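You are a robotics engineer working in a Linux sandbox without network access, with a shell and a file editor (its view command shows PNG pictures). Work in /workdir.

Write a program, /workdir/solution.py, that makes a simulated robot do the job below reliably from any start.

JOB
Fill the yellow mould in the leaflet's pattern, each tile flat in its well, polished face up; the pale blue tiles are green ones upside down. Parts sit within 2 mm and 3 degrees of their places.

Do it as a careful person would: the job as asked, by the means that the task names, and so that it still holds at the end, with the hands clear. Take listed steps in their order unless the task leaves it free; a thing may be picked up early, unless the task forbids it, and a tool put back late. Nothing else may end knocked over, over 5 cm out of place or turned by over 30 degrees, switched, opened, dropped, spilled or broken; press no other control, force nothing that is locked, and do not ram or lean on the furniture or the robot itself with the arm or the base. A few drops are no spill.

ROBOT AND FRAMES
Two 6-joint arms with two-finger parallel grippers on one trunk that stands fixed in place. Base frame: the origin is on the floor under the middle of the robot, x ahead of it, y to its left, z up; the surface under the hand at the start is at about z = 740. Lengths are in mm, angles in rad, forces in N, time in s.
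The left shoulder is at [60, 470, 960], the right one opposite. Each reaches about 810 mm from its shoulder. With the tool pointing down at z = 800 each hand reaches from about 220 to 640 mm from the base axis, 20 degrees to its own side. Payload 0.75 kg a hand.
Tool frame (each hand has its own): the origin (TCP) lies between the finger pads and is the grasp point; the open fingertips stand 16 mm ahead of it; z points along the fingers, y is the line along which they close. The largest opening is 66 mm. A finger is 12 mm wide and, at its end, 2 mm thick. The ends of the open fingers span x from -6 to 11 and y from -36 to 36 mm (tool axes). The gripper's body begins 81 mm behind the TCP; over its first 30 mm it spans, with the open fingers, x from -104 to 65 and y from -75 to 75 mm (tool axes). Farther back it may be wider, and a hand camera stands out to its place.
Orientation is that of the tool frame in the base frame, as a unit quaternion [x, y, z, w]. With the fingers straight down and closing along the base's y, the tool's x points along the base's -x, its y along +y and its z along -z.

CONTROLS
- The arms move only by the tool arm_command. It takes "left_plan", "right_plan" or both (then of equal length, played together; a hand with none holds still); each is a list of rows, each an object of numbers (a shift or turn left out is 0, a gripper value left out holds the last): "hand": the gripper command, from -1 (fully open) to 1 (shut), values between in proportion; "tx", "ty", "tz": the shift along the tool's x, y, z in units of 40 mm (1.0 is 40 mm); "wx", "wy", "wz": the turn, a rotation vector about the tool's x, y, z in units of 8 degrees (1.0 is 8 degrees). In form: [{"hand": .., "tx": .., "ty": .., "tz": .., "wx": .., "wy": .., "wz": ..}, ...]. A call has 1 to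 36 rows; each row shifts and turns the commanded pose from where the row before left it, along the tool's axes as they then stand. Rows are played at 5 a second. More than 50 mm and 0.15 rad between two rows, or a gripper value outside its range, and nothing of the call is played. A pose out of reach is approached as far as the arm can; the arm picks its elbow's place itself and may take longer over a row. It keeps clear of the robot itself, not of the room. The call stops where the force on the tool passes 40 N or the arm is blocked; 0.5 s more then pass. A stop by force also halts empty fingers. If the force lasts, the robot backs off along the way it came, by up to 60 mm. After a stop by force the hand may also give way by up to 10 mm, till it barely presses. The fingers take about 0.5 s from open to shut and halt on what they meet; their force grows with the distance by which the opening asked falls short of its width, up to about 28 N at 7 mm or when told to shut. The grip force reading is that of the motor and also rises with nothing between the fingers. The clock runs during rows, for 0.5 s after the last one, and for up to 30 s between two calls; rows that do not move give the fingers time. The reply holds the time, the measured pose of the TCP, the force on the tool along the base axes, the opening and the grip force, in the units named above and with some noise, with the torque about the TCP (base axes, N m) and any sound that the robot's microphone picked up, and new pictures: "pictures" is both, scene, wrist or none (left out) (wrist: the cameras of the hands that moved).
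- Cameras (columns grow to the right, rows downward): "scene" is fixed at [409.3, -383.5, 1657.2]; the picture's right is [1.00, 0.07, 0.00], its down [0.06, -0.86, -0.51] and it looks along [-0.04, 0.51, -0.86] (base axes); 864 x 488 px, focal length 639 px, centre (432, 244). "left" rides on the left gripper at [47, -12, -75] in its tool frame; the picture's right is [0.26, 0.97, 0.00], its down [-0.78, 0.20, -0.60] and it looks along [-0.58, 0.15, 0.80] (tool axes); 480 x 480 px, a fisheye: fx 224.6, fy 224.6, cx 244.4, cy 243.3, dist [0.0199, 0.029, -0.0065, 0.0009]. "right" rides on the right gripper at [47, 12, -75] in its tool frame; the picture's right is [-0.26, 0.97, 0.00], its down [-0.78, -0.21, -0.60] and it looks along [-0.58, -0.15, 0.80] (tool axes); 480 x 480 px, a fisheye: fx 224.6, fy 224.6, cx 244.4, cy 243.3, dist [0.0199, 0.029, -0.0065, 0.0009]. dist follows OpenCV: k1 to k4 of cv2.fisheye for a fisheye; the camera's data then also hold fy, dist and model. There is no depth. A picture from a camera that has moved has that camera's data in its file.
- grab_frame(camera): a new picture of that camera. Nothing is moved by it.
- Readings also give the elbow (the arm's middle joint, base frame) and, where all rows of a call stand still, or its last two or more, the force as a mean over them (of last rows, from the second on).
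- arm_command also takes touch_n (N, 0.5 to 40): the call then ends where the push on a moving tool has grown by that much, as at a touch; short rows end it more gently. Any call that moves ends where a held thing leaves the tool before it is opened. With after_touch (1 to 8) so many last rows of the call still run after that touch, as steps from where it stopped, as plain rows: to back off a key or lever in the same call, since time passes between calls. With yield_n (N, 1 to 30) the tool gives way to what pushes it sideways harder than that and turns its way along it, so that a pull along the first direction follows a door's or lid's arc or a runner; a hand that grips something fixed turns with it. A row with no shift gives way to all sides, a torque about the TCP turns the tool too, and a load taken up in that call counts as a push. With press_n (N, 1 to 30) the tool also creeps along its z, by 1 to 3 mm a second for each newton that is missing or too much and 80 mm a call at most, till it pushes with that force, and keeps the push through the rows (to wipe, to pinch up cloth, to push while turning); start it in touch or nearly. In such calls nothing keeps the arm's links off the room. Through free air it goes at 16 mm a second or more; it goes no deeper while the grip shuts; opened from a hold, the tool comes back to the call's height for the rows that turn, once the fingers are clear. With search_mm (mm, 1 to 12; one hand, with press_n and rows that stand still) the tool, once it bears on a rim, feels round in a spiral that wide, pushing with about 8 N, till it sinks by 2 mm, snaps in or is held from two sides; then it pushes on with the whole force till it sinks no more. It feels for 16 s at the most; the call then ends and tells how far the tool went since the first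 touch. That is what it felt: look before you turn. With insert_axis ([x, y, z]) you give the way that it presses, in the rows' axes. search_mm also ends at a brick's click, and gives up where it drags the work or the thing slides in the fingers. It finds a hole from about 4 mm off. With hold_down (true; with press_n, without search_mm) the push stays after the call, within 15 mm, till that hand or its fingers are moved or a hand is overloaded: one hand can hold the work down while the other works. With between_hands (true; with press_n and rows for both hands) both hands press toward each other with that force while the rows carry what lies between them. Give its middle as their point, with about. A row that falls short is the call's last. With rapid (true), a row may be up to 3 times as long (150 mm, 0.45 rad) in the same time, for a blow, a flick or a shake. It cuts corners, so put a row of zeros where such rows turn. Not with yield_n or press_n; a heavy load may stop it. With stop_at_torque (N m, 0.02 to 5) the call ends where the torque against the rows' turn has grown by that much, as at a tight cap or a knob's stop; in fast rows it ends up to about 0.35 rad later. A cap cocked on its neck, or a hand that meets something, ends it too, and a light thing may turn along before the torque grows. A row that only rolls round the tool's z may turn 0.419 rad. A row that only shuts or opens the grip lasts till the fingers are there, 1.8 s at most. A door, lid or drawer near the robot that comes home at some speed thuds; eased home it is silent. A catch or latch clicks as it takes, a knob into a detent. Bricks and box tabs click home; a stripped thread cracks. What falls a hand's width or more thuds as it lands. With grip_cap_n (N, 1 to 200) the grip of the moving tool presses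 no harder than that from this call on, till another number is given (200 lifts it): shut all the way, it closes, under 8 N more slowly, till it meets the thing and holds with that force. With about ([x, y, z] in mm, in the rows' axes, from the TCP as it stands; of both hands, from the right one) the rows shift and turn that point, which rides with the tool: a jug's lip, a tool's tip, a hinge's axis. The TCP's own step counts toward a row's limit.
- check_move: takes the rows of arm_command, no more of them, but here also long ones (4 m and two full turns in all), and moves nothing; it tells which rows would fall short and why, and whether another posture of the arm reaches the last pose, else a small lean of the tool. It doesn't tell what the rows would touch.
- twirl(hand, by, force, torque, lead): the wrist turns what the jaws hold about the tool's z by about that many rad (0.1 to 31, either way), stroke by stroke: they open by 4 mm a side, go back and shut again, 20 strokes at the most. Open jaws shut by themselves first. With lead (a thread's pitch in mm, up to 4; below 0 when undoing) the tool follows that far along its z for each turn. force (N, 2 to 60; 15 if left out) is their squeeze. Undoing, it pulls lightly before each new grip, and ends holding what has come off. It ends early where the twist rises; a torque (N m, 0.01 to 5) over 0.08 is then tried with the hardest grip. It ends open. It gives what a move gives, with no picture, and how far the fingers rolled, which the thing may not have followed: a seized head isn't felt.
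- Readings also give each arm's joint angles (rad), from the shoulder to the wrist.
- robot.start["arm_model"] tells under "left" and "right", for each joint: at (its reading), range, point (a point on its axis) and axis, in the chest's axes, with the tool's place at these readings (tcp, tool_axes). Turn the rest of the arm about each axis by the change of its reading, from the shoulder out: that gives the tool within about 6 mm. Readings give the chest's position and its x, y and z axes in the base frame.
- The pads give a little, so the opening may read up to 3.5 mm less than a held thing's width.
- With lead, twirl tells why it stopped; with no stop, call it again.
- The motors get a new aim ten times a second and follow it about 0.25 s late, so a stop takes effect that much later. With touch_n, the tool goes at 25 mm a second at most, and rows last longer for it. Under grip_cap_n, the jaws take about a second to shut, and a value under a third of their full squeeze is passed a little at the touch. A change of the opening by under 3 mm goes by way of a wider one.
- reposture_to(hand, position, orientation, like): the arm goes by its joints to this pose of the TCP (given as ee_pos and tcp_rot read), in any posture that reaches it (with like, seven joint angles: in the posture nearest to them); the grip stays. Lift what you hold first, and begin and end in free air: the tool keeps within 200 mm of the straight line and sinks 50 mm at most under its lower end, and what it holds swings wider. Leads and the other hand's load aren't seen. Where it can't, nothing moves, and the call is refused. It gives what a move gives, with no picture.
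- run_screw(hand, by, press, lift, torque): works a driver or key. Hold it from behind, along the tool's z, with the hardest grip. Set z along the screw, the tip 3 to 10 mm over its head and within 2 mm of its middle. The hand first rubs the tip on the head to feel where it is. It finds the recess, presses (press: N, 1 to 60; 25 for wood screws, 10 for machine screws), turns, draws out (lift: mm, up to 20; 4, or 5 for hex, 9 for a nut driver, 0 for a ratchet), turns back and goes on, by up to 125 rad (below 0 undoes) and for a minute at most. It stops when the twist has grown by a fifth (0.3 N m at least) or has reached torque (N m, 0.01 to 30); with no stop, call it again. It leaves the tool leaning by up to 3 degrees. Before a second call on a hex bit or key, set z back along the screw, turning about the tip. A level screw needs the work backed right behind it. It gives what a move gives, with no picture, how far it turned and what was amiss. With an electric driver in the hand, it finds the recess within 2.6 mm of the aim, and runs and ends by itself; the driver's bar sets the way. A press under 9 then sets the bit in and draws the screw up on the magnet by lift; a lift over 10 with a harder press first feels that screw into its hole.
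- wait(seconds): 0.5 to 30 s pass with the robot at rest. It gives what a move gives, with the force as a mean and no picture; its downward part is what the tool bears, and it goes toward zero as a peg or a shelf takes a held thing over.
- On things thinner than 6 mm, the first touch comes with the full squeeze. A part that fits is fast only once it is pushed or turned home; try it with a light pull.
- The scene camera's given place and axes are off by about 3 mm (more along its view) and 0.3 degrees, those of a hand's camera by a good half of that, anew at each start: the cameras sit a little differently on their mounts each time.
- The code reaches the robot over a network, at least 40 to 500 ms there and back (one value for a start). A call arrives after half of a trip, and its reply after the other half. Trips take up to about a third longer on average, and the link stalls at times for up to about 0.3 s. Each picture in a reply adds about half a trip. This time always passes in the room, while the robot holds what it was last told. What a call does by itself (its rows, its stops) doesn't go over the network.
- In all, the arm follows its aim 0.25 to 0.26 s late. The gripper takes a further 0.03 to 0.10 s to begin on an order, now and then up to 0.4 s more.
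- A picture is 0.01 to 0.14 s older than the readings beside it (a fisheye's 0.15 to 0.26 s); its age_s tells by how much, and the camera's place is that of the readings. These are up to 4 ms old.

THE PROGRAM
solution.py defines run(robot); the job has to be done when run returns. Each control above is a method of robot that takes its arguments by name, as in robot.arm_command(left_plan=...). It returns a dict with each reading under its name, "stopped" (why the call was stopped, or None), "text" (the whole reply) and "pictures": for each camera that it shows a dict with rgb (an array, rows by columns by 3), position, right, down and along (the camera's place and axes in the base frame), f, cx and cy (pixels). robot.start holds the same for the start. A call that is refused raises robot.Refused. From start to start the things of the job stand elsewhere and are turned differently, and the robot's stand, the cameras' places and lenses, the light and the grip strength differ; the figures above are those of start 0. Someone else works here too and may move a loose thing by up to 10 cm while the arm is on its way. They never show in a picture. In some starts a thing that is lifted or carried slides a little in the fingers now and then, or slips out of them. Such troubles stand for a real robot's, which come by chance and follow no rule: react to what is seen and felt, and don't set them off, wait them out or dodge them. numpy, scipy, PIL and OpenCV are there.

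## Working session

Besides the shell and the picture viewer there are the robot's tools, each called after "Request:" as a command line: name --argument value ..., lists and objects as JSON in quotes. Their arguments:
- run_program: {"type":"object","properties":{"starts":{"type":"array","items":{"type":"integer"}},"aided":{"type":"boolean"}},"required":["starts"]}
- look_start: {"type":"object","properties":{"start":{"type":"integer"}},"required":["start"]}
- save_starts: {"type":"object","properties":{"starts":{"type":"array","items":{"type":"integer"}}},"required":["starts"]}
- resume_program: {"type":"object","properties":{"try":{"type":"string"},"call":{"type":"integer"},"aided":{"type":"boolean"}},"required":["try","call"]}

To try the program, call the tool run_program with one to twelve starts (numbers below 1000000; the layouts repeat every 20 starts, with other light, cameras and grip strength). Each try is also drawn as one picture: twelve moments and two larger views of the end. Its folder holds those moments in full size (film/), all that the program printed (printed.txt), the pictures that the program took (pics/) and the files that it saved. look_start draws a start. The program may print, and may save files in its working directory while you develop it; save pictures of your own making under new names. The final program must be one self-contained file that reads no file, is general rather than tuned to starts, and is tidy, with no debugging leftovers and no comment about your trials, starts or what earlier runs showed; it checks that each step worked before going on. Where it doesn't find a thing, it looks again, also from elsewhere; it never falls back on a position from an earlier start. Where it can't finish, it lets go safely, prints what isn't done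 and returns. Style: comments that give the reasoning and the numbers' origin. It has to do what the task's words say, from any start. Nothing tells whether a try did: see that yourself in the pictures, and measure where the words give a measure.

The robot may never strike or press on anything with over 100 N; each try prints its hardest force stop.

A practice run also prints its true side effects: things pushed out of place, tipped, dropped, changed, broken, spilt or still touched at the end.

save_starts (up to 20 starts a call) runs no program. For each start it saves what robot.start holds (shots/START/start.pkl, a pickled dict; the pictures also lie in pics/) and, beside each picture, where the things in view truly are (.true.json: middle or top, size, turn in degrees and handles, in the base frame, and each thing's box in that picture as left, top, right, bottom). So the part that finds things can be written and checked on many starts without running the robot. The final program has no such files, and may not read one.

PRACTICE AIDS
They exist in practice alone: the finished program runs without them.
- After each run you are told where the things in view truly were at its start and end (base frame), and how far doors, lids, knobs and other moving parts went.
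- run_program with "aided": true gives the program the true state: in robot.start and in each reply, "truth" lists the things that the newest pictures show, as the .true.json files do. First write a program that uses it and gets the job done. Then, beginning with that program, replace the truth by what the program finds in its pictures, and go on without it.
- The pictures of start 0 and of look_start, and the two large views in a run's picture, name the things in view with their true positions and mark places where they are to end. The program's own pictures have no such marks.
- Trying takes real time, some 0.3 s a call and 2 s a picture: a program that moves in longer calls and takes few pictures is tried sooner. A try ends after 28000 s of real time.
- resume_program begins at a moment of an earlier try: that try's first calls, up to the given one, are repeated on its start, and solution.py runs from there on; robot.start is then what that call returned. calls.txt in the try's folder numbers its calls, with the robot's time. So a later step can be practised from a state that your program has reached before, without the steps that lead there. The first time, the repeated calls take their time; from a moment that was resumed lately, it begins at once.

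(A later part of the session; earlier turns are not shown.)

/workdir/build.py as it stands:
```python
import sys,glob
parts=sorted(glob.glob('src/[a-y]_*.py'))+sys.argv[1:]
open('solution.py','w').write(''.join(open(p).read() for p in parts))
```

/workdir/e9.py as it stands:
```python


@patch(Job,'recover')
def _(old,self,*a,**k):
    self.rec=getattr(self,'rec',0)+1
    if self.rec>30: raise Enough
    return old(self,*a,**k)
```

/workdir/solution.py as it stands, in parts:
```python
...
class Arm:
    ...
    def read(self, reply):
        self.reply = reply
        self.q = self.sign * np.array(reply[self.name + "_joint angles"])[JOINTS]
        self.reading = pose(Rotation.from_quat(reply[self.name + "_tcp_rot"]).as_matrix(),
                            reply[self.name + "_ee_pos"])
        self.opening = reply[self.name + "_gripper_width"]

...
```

```bash
cd /workdir && cat src/e_job.py | head -330
```

```text
# ---------------------------------------------------------------- handling the tiles

GRIP_DEPTH = 4.5    # of the fingertips below a tile's top: they don't fit between seated tiles
HOVER = 30.0        # above a tile, for the picture that the grasp is aimed by
PICK_OPENINGS = (64.0, 56.0)           # the narrow one fits where something lies close by
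RELEASE_OPENING = 59.0
LEANS = np.arange(-45, 36, 5) * DEG    # a leaning hand reaches farther,
LEANING = (LEANS / DEG) ** 2 / 25      # but grips less surely and sees less; in units of effort
REGRIP = 20.0                          # what it costs in these units to put a tile down on the way

# A well has 0.75 mm of play, about what the arm scatters by. So the tile goes in tilted, with
# its lowest corner toward the wells that are still empty: that corner dips into the well well
# clear of its walls and is then pushed up to them, and the tile drops flat when it is let go.
LOW = np.array([-1.0, 1.0])
LOW_CORNER = np.r_[24 * LOW, -4.0]
TILT = turn(*np.cross(UP, unit(np.r_[LOW, 0])) * 9 * DEG)
MAX_DEPTH = 7.5       # deeper fingertips land on the ribs before that corner is in
EASY_REACH = 600.0    # from the shoulder, for a hand that needn't lean
EASY_NEAR = 300.0     # the least x at which the hand clears the platform however it is turned
RUN_UP = 8.0          # between the fingers and the mould's rim as they go down to push it
MAX_SETBACKS = 8      # for one well


def grasp_pose(T, side, lean, above=0.0):
    """The tool's pose for gripping a tile at T; a leaning fingertip has one corner lower."""
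    depth = GRIP_DEPTH - 2.5 * abs(np.sin(lean)) - above
    return (T @ shift(0, 0, 4 - depth) @ turn(0, 0, side * np.pi / 2) @ DOWN
            @ turn(0, lean, 0) @ shift(*-TIP))


def entry(mould, well, sideways, height):
    """The tilted tile with its low corner so far toward the well's corner, and over the ribs."""
    corner = np.r_[LOW * (24 + np.asarray(sideways)), RIB_TOP + height - WELL_FLOOR - 4]
    return placed(mould, well) @ shift(*corner) @ TILT @ shift(*-LOW_CORNER)


def grip_depth(arm):
    """How far below the held tile's top the fingertips reach."""
    return 4 - apply(inv(arm.grasp), TIP + [(-TIP_HALF, 0, 0), (TIP_HALF, 0, 0)])[:, 2].min()


def holding(arm, righted=0.0):
    """The tool's pose in the frame of the place where it is to put its tile.

    If the hand is righted by a share of its lean, the tile stands there on one edge.
    """
    tool = inv(arm.grasp)
    tilt = righted * np.cross(UP, tool[:3, 2])
    return shift(0, 0, 24 * np.linalg.norm(tilt)) @ turn(*tilt) @ tool


def best_quarter(arm, T, above, righted=0.0):
    """(effort, turn): the easiest of the four turns in which the held tile can come to T."""
    hold, turns = holding(arm, righted), [turn(0, 0, k * np.pi / 2) for k in range(4)]
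    return min(((arm.effort(T @ Q @ hold, raised(T @ Q @ hold, above)), Q) for Q in turns),
               key=lambda option: option[0])


class Job(Bench):
    def __init__(self, robot):
        super().__init__(robot)
        self.pattern = {}
        self.x_range = None      # of the racks and the mould: so far, the table is free to use
        self.home = None         # where the mould lay when the robot first touched it
        # What has been tried for the present well, so that the next try goes another way.
        self.failures, self.handovers = [], Counter()

    def failed_near(self, G, angle=np.pi):
        return sum(distance(G, F) < 20 and abs(wrap(yaw_of(G) - yaw_of(F), np.pi)) < angle
                   for F in self.failures)

    def obstacles(self, P, tile):
        """The height of what the map has at these points beside a tile, or within 4 mm of them."""
        seated = [Thing("green", placed(self.mould, well)) for well in self.mould.filled]
        near = [other for other in seated + self.loose if 0 < distance(other.T, tile.T) < 80]
        heights = [(thing.outside(P) < 4) * thing.corners()[:, 2].max()
                   for thing in self.racks + [self.mould] + near]
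        heights += [over_rails(rack, P, 4) * RAIL_TOP for rack in self.racks]
        return np.maximum(np.max(heights, axis=0), TABLE)

    def best_side(self, arm, T, lean, tile=None):
        """(effort, side) of the easiest grasp at T; of a tile, one where the fingers have room.

        Sides count quarter turns. A far tile may be taken askew, so that the hand leans straight
        toward the shoulder; the fingers turn it square as they shut.
        """
        tips = TIP + [(x, y, 0) for x in (-TIP_HALF, TIP_HALF) for y in (-35, -27, 27, 35)]
        skews = (0, -0.2, 0.2) if tile and lean < -30 * DEG else (0,)
        options = []
        for side, skew in itertools.product(range(4), skews):
            G = grasp_pose(T, side + skew, lean)
            effort = arm.effort(G, grasp_pose(T, side + skew, lean, HOVER))
            if tile and effort < np.inf:
                P = apply(G, tips)
                effort += 8 * max(0, (self.obstacles(P, tile) - P[:, 2]).max())
                effort += 15 * self.failed_near(G, 45 * DEG) + 50 * abs(skew)
            options.append((effort, side + skew))
        return min(options)

    def efforts(self, arm, T, tile=None):
        """For each of the leans, the effort with which this arm holds a tile at T."""
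        return np.array([self.best_side(arm, T, lean, tile)[0] for lean in LEANS])

    def placing(self, well):
        """For each arm, its efforts at this well. The tile's tilt suits the left arm."""
        target = entry(self.mould, well, 0, 0)
        return {arm: self.efforts(arm, target) + 8 * (arm is self.right) for arm in self.arms}

    def best_arm(self, placing):
        return min(self.arms, key=lambda arm: (LEANING + placing[arm]).min())

    def grip(self, arm, tile, side, lean):
        """From over a tile just sighted, guides the open fingers down beside it and shuts them."""
        for attempt in range(6):
            miss = inv(grasp_pose(tile.T, side, lean)) @ arm.pose
            along, across, high = turn(0, lean, 0)[:3, :3] @ (apply(miss, TIP) - TIP)
            turned = np.linalg.norm(rotvec(miss[:3, :3])) / DEG
            slack = max(1, attempt / 2)    # a finger may have come to rest on something
            if abs(high) < slack and abs(across) < 2.5 and abs(along) < 3.5 and turned < 2 * slack:
                break
            if np.hypot(along, across) > 12 or turned > 8 or high > HOVER + 12:
                if arm.posture(grasp_pose(tile.T, side, lean)) is None:
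                    raise Trouble("the tile isn't where it can be gripped so")
                arm.step(grasp_pose(tile.T, side, lean, HOVER))
                self.sight(arm, tile, 15)
            else:
                arm.settle(grasp_pose(tile.T, side, lean), (2, 2, 0.7, 1.5), tile.T[:3, :3])
                self.sight(arm, tile)
        else:
            raise Trouble("the fingers don't get to the tile")
        arm.play([arm.aim], SHUT, still=0)
        if not arm.grips:
            raise Trouble("the grip missed the tile")
        # Shutting centres the tile between the fingers and squares it with them.
        grasp = inv(arm.pose) @ tile.T
        across = max(itertools.chain(grasp[:3, :2].T, -grasp[:3, :2].T), key=lambda axis: axis[1])
        normal = grasp[:3, 2]
        arm.grasp = pose(rot(normal * (np.cross(across, (0, 1, 0)) @ normal)) @ grasp[:3, :3],
                         grasp[:3, 3] * (1, 0, 1))
        arm.held = tile

    def pick(self, arm, tile, lean):
        side = self.best_side(arm, tile.T, lean, tile)[1]
        G = grasp_pose(tile.T, side, lean)
        opening = PICK_OPENINGS[self.failed_near(G, 45 * DEG) % 2]
        self.failures.append(G)     # unless it ends in the well
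        self.go(arm, grasp_pose(tile.T, side, lean, HOVER), grip_for(opening))
        self.sight(arm, tile, 30)
        if arm.posture(grasp_pose(tile.T, side, lean)) is None:
            return      # it lies off its place on the map, and that calls for another plan
        self.grip(arm, tile, side, lean)
        self.loose.remove(tile)
        tile.level = None
        arm.step(raised(arm.pose, 25))

    def let_go(self, arm, away):
        arm.held = None
        arm.play([arm.aim], grip_for(RELEASE_OPENING), still=1)
        arm.step(shift(*away) @ arm.pose)

    def carry(self, arm, T, above, righted=0.0):
        """Brings the tile over the pose T, turned by the quarter turns that suit the arm best."""
        arm.grasp = arm.grasp @ inv(best_quarter(arm, T, above, righted)[1])
        self.go(arm, raised(T @ holding(arm, righted), above))

    def check_face(self, arm):
        """Finds out afresh which face of a green tile in the fingers is up."""
        arm.held.colour = "blue"
        self.look(arm)
        if arm.held.colour == "blue":       # tipped a little, a face no longer mirrors the lamp
            arm.step(min((arm.pose @ turn(tip, 0, 0) for tip in (-0.3, 0.3)), key=arm.stretch))
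            self.look(arm)

    def insert(self, arm, well):
        tile, mould = arm.held, self.mould

        def move(sideways, height, within, tries=3):
            goal = entry(mould, well, sideways, height) @ holding(arm)
            if not arm.reaches(goal):
                raise Trouble("the well is out of reach")
            arm.settle(goal, within, mould.T[:3, :3], tries)

        def state(reach=0):
            """Where the low corner is, as entry counts it, and by what angle the tile is askew."""
            self.sight(arm, mould, reach)
            if grip_depth(arm) > MAX_DEPTH + 0.5:
                raise Trouble("the tile has slid up between the fingers")
            T = inv(placed(mould, well)) @ tile.T
            corner = apply(T, LOW_CORNER)
            return (corner[:2] * LOW - 24, corner[2] + WELL_FLOOR + 4 - RIB_TOP,
                    abs(yaw_of(T @ inv(TILT))) / DEG)

        self.carry(arm, entry(mould, well, -2, 0), 70)    # high enough to see most of the mould
        if tile.colour == "green":
            self.check_face(arm)
        off = np.linalg.norm(state(30)[0])
        if tile.colour != self.pattern[well]:
            return
        if off > 15:
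            move(-2, 30, (3, 3, 3, 2))
            state(10)
        self.note_home()      # each tile pushes the mould along by a millimetre or two
        move(-2.3, 12, 0, 1)
        pushes = 0
        for _ in range(8):
            move(-2.3, 3.5, (1.5, 1.5, 1.8, 0.6))
            sideways, height, askew = state()
            if abs(sideways + 2.3).max() > 2.0 or height > 7 or askew > 1.0:
                continue
            move(-2.0, -2.8, (9, 9, 1.0, 9))
            for _ in range(2):
                move(1.5, -3.3, (1.3, 1.3, 1.2, 9))
                sideways, height, askew = state()
                # The walls stop the corner at 0.75; one that is farther or higher rides on a rib.
                if height > -1.4 or sideways.max() > 1.8 or askew > 1.6:
                    break
                # A gap that outlasts pushes is the picture's error: the mould merely slides along.
                if sideways.min() > -1.0 - 0.7 * pushes:
                    self.let_go(arm, 25 * UP)
                    return self.seat(arm, tile, well)
                pushes += 1
            arm.step(raised(arm.pose, 3.5 - height))
        raise Trouble("the tile doesn't go into its well")

    def stands_out(self, arm, well):
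        """For the mould's x and y: whether the tile in this well may rest on a rib that way.

        The camera looks from the side of the low corner, which is in, across the tile.
        """
        mould, T = self.mould, arm.pose
        side = np.sign(mould.T[:3, :2] @ LOW @ T[:3, 1])
        ray, eye = T[:3, :3] @ (-0.05, -0.3 * side, 1), apply(T, arm.mount[:3, 3])
        spot = apply(placed(mould, well), 4 * UP)
        T = arm.drawn_in(shift(*spot - eye + ray * (eye - spot)[2] / ray[2]) @ T, -5)
        if clear_of_platform(T):
            arm.step(T)
        pic, tile = self.sight(arm, mould, 10), mould.filled[well]
        tile.T = placed(mould, well)
        if face_share(pic, tile, ["mould"]) > 0.15:
            raise Trouble("the tile isn't in its well")
        sides = sides_in_place(pic, tile.T)
        return np.fmin(sides[:2], sides[2:]) != 1

    def straddle(self, well, axis, height, way=(0, 0)):
        """Lowers open fingers to this height on both sides of a well, along the mould's x or y.

        Returns the arm that did, or None if neither gets there and on along the way.
        """
        def goal(side, lean, above=0.0):
            lowest = WELL_FLOOR + 8 - GRIP_DEPTH - (TIP_HALF - 2.5) * abs(np.sin(lean))
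            return grasp_pose(placed(self.mould, well), side, lean, height - lowest + above)

        def cost(arm, side, lean):
            G = goal(side, lean)
            effort = arm.effort(G, raised(G, 25), shift(*way, 0) @ G)
            return effort + 8 * abs(lean) + (arm is self.right)

        options = itertools.product(self.arms, (1 - axis, 3 - axis), LEANS)
        arm, side, lean = min(options, key=lambda option: cost(*option))
        if cost(arm, side, lean) == np.inf:
            return None
        self.go(arm, goal(side, lean, 70), OPEN)
        self.sight(arm, self.mould, 30)
        above = 10
        for _ in range(6):
            arm.settle(goal(side, lean, above), (1, 1, 0.6, 0.7), np.eye(3))
            self.sight(arm, self.mould)
            miss = difference(arm.pose, goal(side, lean))
            if np.all(abs(miss) < doubts(1.3, 0.7, 0.8, 0.8)):
                break
            above = 10 * (np.hypot(*miss[:2]) > 5)
        if np.any(abs(miss) > doubts(3, 2, 2, 2)):
            raise Trouble("the fingers don't get to the well")
        return arm

    def pinch(self, arm, opening):
        """Closes the fingers this far. The robot may report that what they met has given way."""
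        with suppress(Trouble):
            arm.play([arm.aim], grip_for(opening))

    def seat(self, arm, tile, well):
        """Checks that the tile lies in its well, and nudges it in if it doesn't.

        The fingers close just above the seated tiles: they push what stands out toward the
        well's middle, and pass over it once it has dropped. With no arm given, they do so at once.
        """
        self.mould.filled[well] = tile
        self.mould.doubtful.add(well)
        try:
            out = self.stands_out(arm, well) if arm else np.ones(2, bool)
            for _ in range(2):
                if not out.any():
                    break
                for axis in np.argsort(~out):
                    if nudging := self.straddle(well, axis, WELL_FLOOR + 8 + 1.2):
                        arm = nudging
                        self.pinch(arm, 45)
                        self.let_go(arm, 25 * UP)
                if arm is None:
                    raise Trouble("the well is out of reach")
                out = self.stands_out(arm, well)
        except Trouble:
            del self.mould.filled[well]
            raise
        if not out.any():
            self.mould.doubtful.remove(well)
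        self.failures, self.handovers = [], Counter()

    def may_slide(self, way, gap):
        """Whether the mould can go this way and keep this gap to what lies around it."""
        corners = self.mould.corners()[[0, 2, 6, 4], :2]
        rim = np.vstack([np.linspace(a, b, 12) for a, b in zip(corners, np.roll(corners, 1, 0))])
        P = np.vstack([rim + share * way for share in (0.3, 0.6, 1)])
        return all(thing.outside(P).min() > gap for thing in self.racks + self.loose)

    def slide(self, arm, way):
        """Moves the hand along the table in short steps, each of which corrects its height."""
        start, steps = arm.pose, int(np.hypot(*way) / 25) + 1
        for share in np.linspace(0, 1, steps + 1)[1:]:
            arm.step(shift(*share * way, 0) @ start)

    def shift_mould(self):
        """Slides the mould if its empty wells are too far or too near for a steady hand."""
        mould, before = self.mould, self.mould.T
        wells = np.array([placed(mould, well)[:2, 3] for well in self.empty_wells()])

        def strain(way):      # the tile's tilt suits the left arm
            far = np.min([np.linalg.norm(wells + way - arm.shoulder[:2], axis=1)
```

```bash
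cd /workdir && cat src/e_job.py | tail -n +331
```

```text
                          + 35 * (arm is self.right) for arm in self.arms], axis=0).max()
            return max(far - EASY_REACH, 2 * (EASY_NEAR - (wells + way)[:, 0].min()), 0)

        def free(way):
            x = mould.corners()[:, 0] + way[0]
            on_table = self.x_range[0] - 12 < x.min() and x.max() < self.x_range[1] + 17
            return on_table and self.may_slide(way, 18)

        stay = np.zeros(2)
        if strain(stay) < 60:
            return
        ways = map(np.array, itertools.product(range(-150, 41, 10), range(-80, 121, 10)))
        way = min([stay, *filter(free, ways)], key=lambda way: strain(way) + 0.1 * np.hypot(*way))
        row = 0 if way[0] < 0 else 3      # drawn by its leading row, it follows straight
        if strain(way) > strain(stay) - 20 or any((row, j) in mould.filled for j in range(4)):
            return
        if arm := self.straddle((row, 2), 1, WELL_FLOOR + 1.3):
            if distance(mould.T, before) > 40:
                raise Trouble("the mould has been moved")
            self.note_home()
            self.pinch(arm, PITCH - 2.5)      # a light grip on the ribs beside that well
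            self.slide(arm, way)
            mould.T = shift(*way, 0) @ mould.T
            self.let_go(arm, 25 * UP)
            self.sight(arm, mould, 60, self.view(arm, *mould.T[:2, 3]))

    def note_home(self):
        if self.home is None:
            self.home = self.mould.T

    def astray(self):
        return 0 if self.home is None else distance(self.mould.T, self.home)

    def push_home(self):
        """Pushes the full mould toward its old place, with both open fingers against its rim.

        The push aims through the mould's middle, so it doesn't turn it; and within 27 degrees of
        square to the rim, so the fingers don't slip along it. Returns whether there was a way.
        """
        mould, before = self.mould, self.mould.T
        rest = apply(inv(before), self.home[:3, 3])[:2]
        for axis in np.argsort(-abs(rest)):
            square, along = np.eye(2)[[axis, 1 - axis]]
            length = abs(rest[axis])
            if length < 15:
                break
            heading = np.sign(rest) * square + np.clip(rest / length, -0.5, 0.5) * along
            ahead, spot = before[:2, :2] @ heading, -heading * (mould.half[0] + RUN_UP + TIP_HALF)
            tips = apply(before, [(*spot + y * along, 0) for y in (-35, 35)])
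            if (not self.may_slide(length * ahead, 6)
                    or any(thing.outside(tips).min() < 15 for thing in self.racks + self.loose)):
                continue
            way = (RUN_UP + length) * ahead
            if arm := self.straddle(spot / PITCH + 1.5, 1 - axis, TABLE + 3.2, way):
                if distance(mould.T, before) > 30:
                    raise Trouble("the mould has been moved")
                self.slide(arm, way)
                mould.T = shift(*length * ahead, 0) @ mould.T
                self.slide(arm, -RUN_UP * ahead)      # rising against the rim would lift it
                self.sight(arm, mould, 60, self.view(arm, *mould.T[:2, 3]))
                return True
        return False

    def free_spots(self, giver, taker):
        """Places where one arm may put a tile down for the other, or for itself; handiest first."""
        things = self.racks + [self.mould]
        spots = [rack.T @ shift(x, y, RAIL_TOP + 4 - rack.T[2, 3]) for rack in self.racks
                 for x, y in SLOTS]
        spots = [T for T in spots if all(distance(T, tile.T) > 55 for tile in self.loose)]
        for x, y in itertools.product(np.arange(self.x_range[0] + 40, 520, 20), range(-300, 301, 20)):
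            if all(thing.outside((x, y)) > 65 for thing in things + self.loose):
                yaw = np.arctan2(y - taker.shoulder[1], x - taker.shoulder[0])
                spots.append(flat(x, y, TABLE + 4, wrap(yaw, np.pi / 2)))

        def strain(T):
            far = [np.linalg.norm(T[:2, 3] - arm.shoulder[:2]) for arm in (taker, giver)]
            return max(far[0], far[1] - 60, 450) + 2 * max(0, EASY_NEAR - T[0, 3])

        return sorted(spots, key=strain)

    def set_down(self, arm, well, planned=None):
        """Puts the held tile where it can be taken again for this well."""
        tile = arm.held
        spots = self.free_spots(arm, self.best_arm(self.placing(well)) if well else arm)
        spots = [planned] * (planned is not None) + spots
        for righted, spot in itertools.product((0, 0.25, 0.5), spots):
            if best_quarter(arm, spot, 110, righted)[0] < np.inf:
                break
        else:
            raise Trouble("there is no free place for the tile")
        beside = min(self.racks + [self.mould], key=lambda thing: thing.outside(spot[:3, 3]))
        place = inv(beside.T) @ spot
        self.carry(arm, spot, 110, righted)
        with suppress(Trouble):     # a tile that can't be measured has to be put down all the same
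            self.sight(arm, beside, 20)
        if not arm.grips:
            raise Trouble("the tile has left the fingers")
        spot = beside.T @ place
        arm.step(raised(spot, 15) @ holding(arm, righted))
        with suppress(Trouble):     # it may touch down early
            arm.settle(raised(spot, 0.3) @ holding(arm, righted), (3, 3, 1, 2), np.eye(3))
        self.let_go(arm, 30 * UP)
        tile.T, tile.level = spot, spot[2, 3]
        self.loose.append(tile)

    def hand_over(self, giver, well):
        """Turns the held tile over: the other hand takes it from below, across the first grip."""
        tile, taker = giver.held, self.other(giver)
        lean = LEANS[np.argmin(LEANING + np.minimum(self.placing(well)[taker], 2 * REGRIP))]
        over = turn(np.pi, 0, 0)
        facing = shift(400, 0, 910) @ turn(-giver.side * np.pi / 2, 0, 0)
        across = int(abs(giver.grasp[1, 1]) > 0.7)
        options = []
        for roll, side in itertools.product(np.arange(8) * np.pi / 4, (across, across + 2)):
            T = facing @ turn(0, 0, roll)
            G = grasp_pose(T @ over, side, lean)
            effort = giver.effort(T @ inv(giver.grasp))
            effort += taker.effort(G, grasp_pose(T @ over, side, lean, 120))
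            effort += 3 * G[0, 0]      # a camera that looks toward the wall sees the tile best
            options.append((effort + 2 * self.handovers[roll, side], roll, side))
        effort, roll, side = min(options)
        if effort == np.inf:
            raise Trouble("the tile can't be handed over")
        self.handovers[roll, side] += 1
        self.park(taker)
        self.parked.clear()
        giver.travel(facing @ turn(0, 0, roll) @ inv(giver.grasp), 910)
        self.look(giver)
        turned = Thing("shaded", tile.T @ over)
        turned.level = None
        taker.travel(grasp_pose(turned.T, side, lean, 110), 910, grip_for(66))
        taker.step(grasp_pose(turned.T, side, lean, 55))
        self.sight(taker, turned, 40)
        self.grip(taker, turned, side, lean)
        turned.colour = "green"    # this is checked before it goes in
        self.let_go(giver, 60 * tile.T[:3, 2])
        taker.step(shift(*60 * turned.T[:3, 2]) @ taker.pose)

    def plan(self, well):
        """The way to this well: (tile, arm, lean, where to put it down for a new grip or None).

        The tiles are shared out among all empty wells of the colour, so that each stays with a
        well that its arm reaches.
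        """
        colour = self.pattern[well]
        placings = [self.placing(w) for w in self.empty_wells() if self.pattern[w] == colour]
        tiles = [tile for tile in self.loose if LOOKS[tile.colour] == LOOKS[colour]]

        @functools.cache
        def relays(giver, taker):
            return [(T, self.efforts(giver, T), self.efforts(taker, T))
                    for T in self.free_spots(giver, taker)[:3]]

        def ways(tile, picking, placing):
            taker = self.best_arm(placing)
            for arm in self.arms:
                if tile.colour == "blue":
                    after = np.minimum(placing[self.other(arm)], 2 * REGRIP) + LEANING
                    yield picking[arm] + after.min(), arm, None
                    continue
                yield picking[arm] + placing[arm], arm, None
                for T, giving, taking in relays(arm, taker):
                    after = REGRIP + LEANING + taking + placing[taker]
                    yield picking[arm] - LEANING / 2 + giving + after.min(), arm, T

        costs, plans = np.zeros((len(tiles), len(placings))), []
        for tile, row in zip(tiles, costs):
            picking = {arm: LEANING + self.efforts(arm, tile.T, tile) for arm in self.arms}
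            best = [min(ways(tile, picking, placing), key=lambda way: way[0].min())
                    for placing in placings]
            row[:] = [min(cost.min(), 1e3) for cost, _, _ in best]
            cost, arm, spot = best[0]
            plans.append((tile, arm, LEANS[cost.argmin()], spot) if row[0] < 1e3 else None)
            if plans[-1]:
                # This well comes first. A tile that has dropped is in the way, so it goes first.
                row[0] += 50 * self.failed_near(tile.T) - 100 * (tile.level != RAIL_TOP + 4) - 1e4
        if not any(plans):
            raise Trouble(f"no {colour} tile can be brought to the next well")
        rows, columns = linear_sum_assignment(costs)
        return plans[rows[columns.argmin()]]

    def fill(self, well):
        """Makes the next move toward filling this well."""
        colour, spot = self.pattern[well], None
        if not any(arm.held for arm in self.arms):
            home = placed(self.mould, well)
            for tile in self.loose:
                if (tile.colour == colour and distance(tile.T, home) < 7 and not self.failed_near(home)
                        and abs(wrap(yaw_of(tile.T) - yaw_of(home), np.pi / 2)) < 8 * DEG):
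                    self.failures.append(home)
                    self.loose.remove(tile)
                    return self.seat(None, tile, well)
            self.shift_mould()
            tile, arm, lean, spot = self.plan(well)
            print(well, colour, tile.colour, spot is not None, arm.name, round(lean / DEG))
            self.pick(arm, tile, lean)
        arm = self.left if self.left.held else self.right
        if not arm.held:
            return
        if arm.held.colour == "blue":
            self.hand_over(arm, well)
        elif (arm.held.colour == colour and spot is None and grip_depth(arm) < MAX_DEPTH and
              best_quarter(arm, entry(self.mould, well, 0, 0), 70)[0] < np.inf):
            self.insert(arm, well)
        else:
            self.set_down(arm, well, spot)

    def back_off(self):
        for arm in self.arms:
            if not arm.grips:
                arm.held = None
            if not arm.held:
                arm.play([arm.aim], OPEN)
            if arm not in self.parked:
                arm.step(arm.pose @ shift(0, 0, -30))

    def recover(self, well, keep):
        """Looks at things afresh. A tile stays in the hand if it may, and if it can be measured."""
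        self.back_off()
        for arm in self.arms:
            if arm.held:
                with suppress(Trouble):
                    self.sight(arm, self.mould, 60, self.view(arm, *self.mould.T[:2, 3]))
                    if keep:
                        return
                if not arm.grips:
                    raise Trouble("the tile has left the fingers")
                self.set_down(arm, well)
        self.survey()

    def check_all(self):
        """A last look at the whole mould: a well that shows another colour counts as empty."""
        for well in sorted(self.mould.doubtful):
            self.seat(None, self.mould.filled[well], well)
        pic = self.sight(self.left, self.mould, 60, self.view(self.left, *self.mould.T[:2, 3]))
        for well, tile in list(self.mould.filled.items()):
            tile.T = placed(self.mould, well)
            wrong = [name for name in ("mould", "red", "green") if name != tile.colour]
            if face_share(pic, tile, wrong) > 0.5:
                del self.mould.filled[well]
                raise Trouble("a well doesn't show its tile")

    def finish(self):
        self.check_all()
        for _ in range(4):
            if self.astray() < 33 or not self.push_home():     # 50 mm would count as out of place
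                break

    def work(self):
        self.first_map()
        xs = np.concatenate([thing.corners()[:, 0] for thing in self.racks + [self.mould]])
        self.x_range = xs.min(), xs.max()
        self.pattern = self.read_pattern()
        moves, setbacks, unsure = Counter(), Counter(), True
        while True:
            well = next(iter(self.empty_wells()), None)
            moves[well] += 1
            try:
                if unsure:
                    self.recover(well, keep=setbacks[well] % 2 == 1)
                    unsure = False
                if well is None:
                    return self.finish()
                if moves[well] > 4 * MAX_SETBACKS:
                    raise Trouble("the tile doesn't get to its well")
                self.fill(well)
            except (Trouble, self.robot.Refused) as trouble:
                print("trouble:", trouble)
                setbacks[well] += 1
                unsure = True
                if setbacks[well] > MAX_SETBACKS:
                    raise

    def withdraw(self):
        """Leaves the hands empty and clear of the work."""
        with suppress(Trouble, self.robot.Refused):
            self.back_off()
        for arm in sorted(self.arms, key=lambda arm: not arm.held):
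            with suppress(Trouble, self.robot.Refused):
                if arm.held:
                    self.set_down(arm, None)
            with suppress(Trouble, self.robot.Refused):
                self.park(arm)


def named(wells):
    return ", ".join(f"{4 - i}/{4 - j}" for i, j in wells) + " (row/column from the far left)"


def run(robot):
    job = Job(robot)
    try:
        job.work()
    except (Trouble, robot.Refused) as trouble:
        print(f"Not done: {trouble}. Still to fill: {named(job.empty_wells() if job.mould else WELLS)}")
    if job.mould and job.mould.doubtful:
        print(f"A tile may not lie flat in: {named(sorted(job.mould.doubtful))}")
    if job.astray() > 45:
        print(f"The mould is left {job.astray():.0f} mm from its place.")
    job.withdraw()
```

```bash
cd /workdir && python3 build.py x_log.py e9.py && rm -f log.txt && python3 -c "import ast;ast.parse(open('solution.py').read())"
```

```text
(no output)
```

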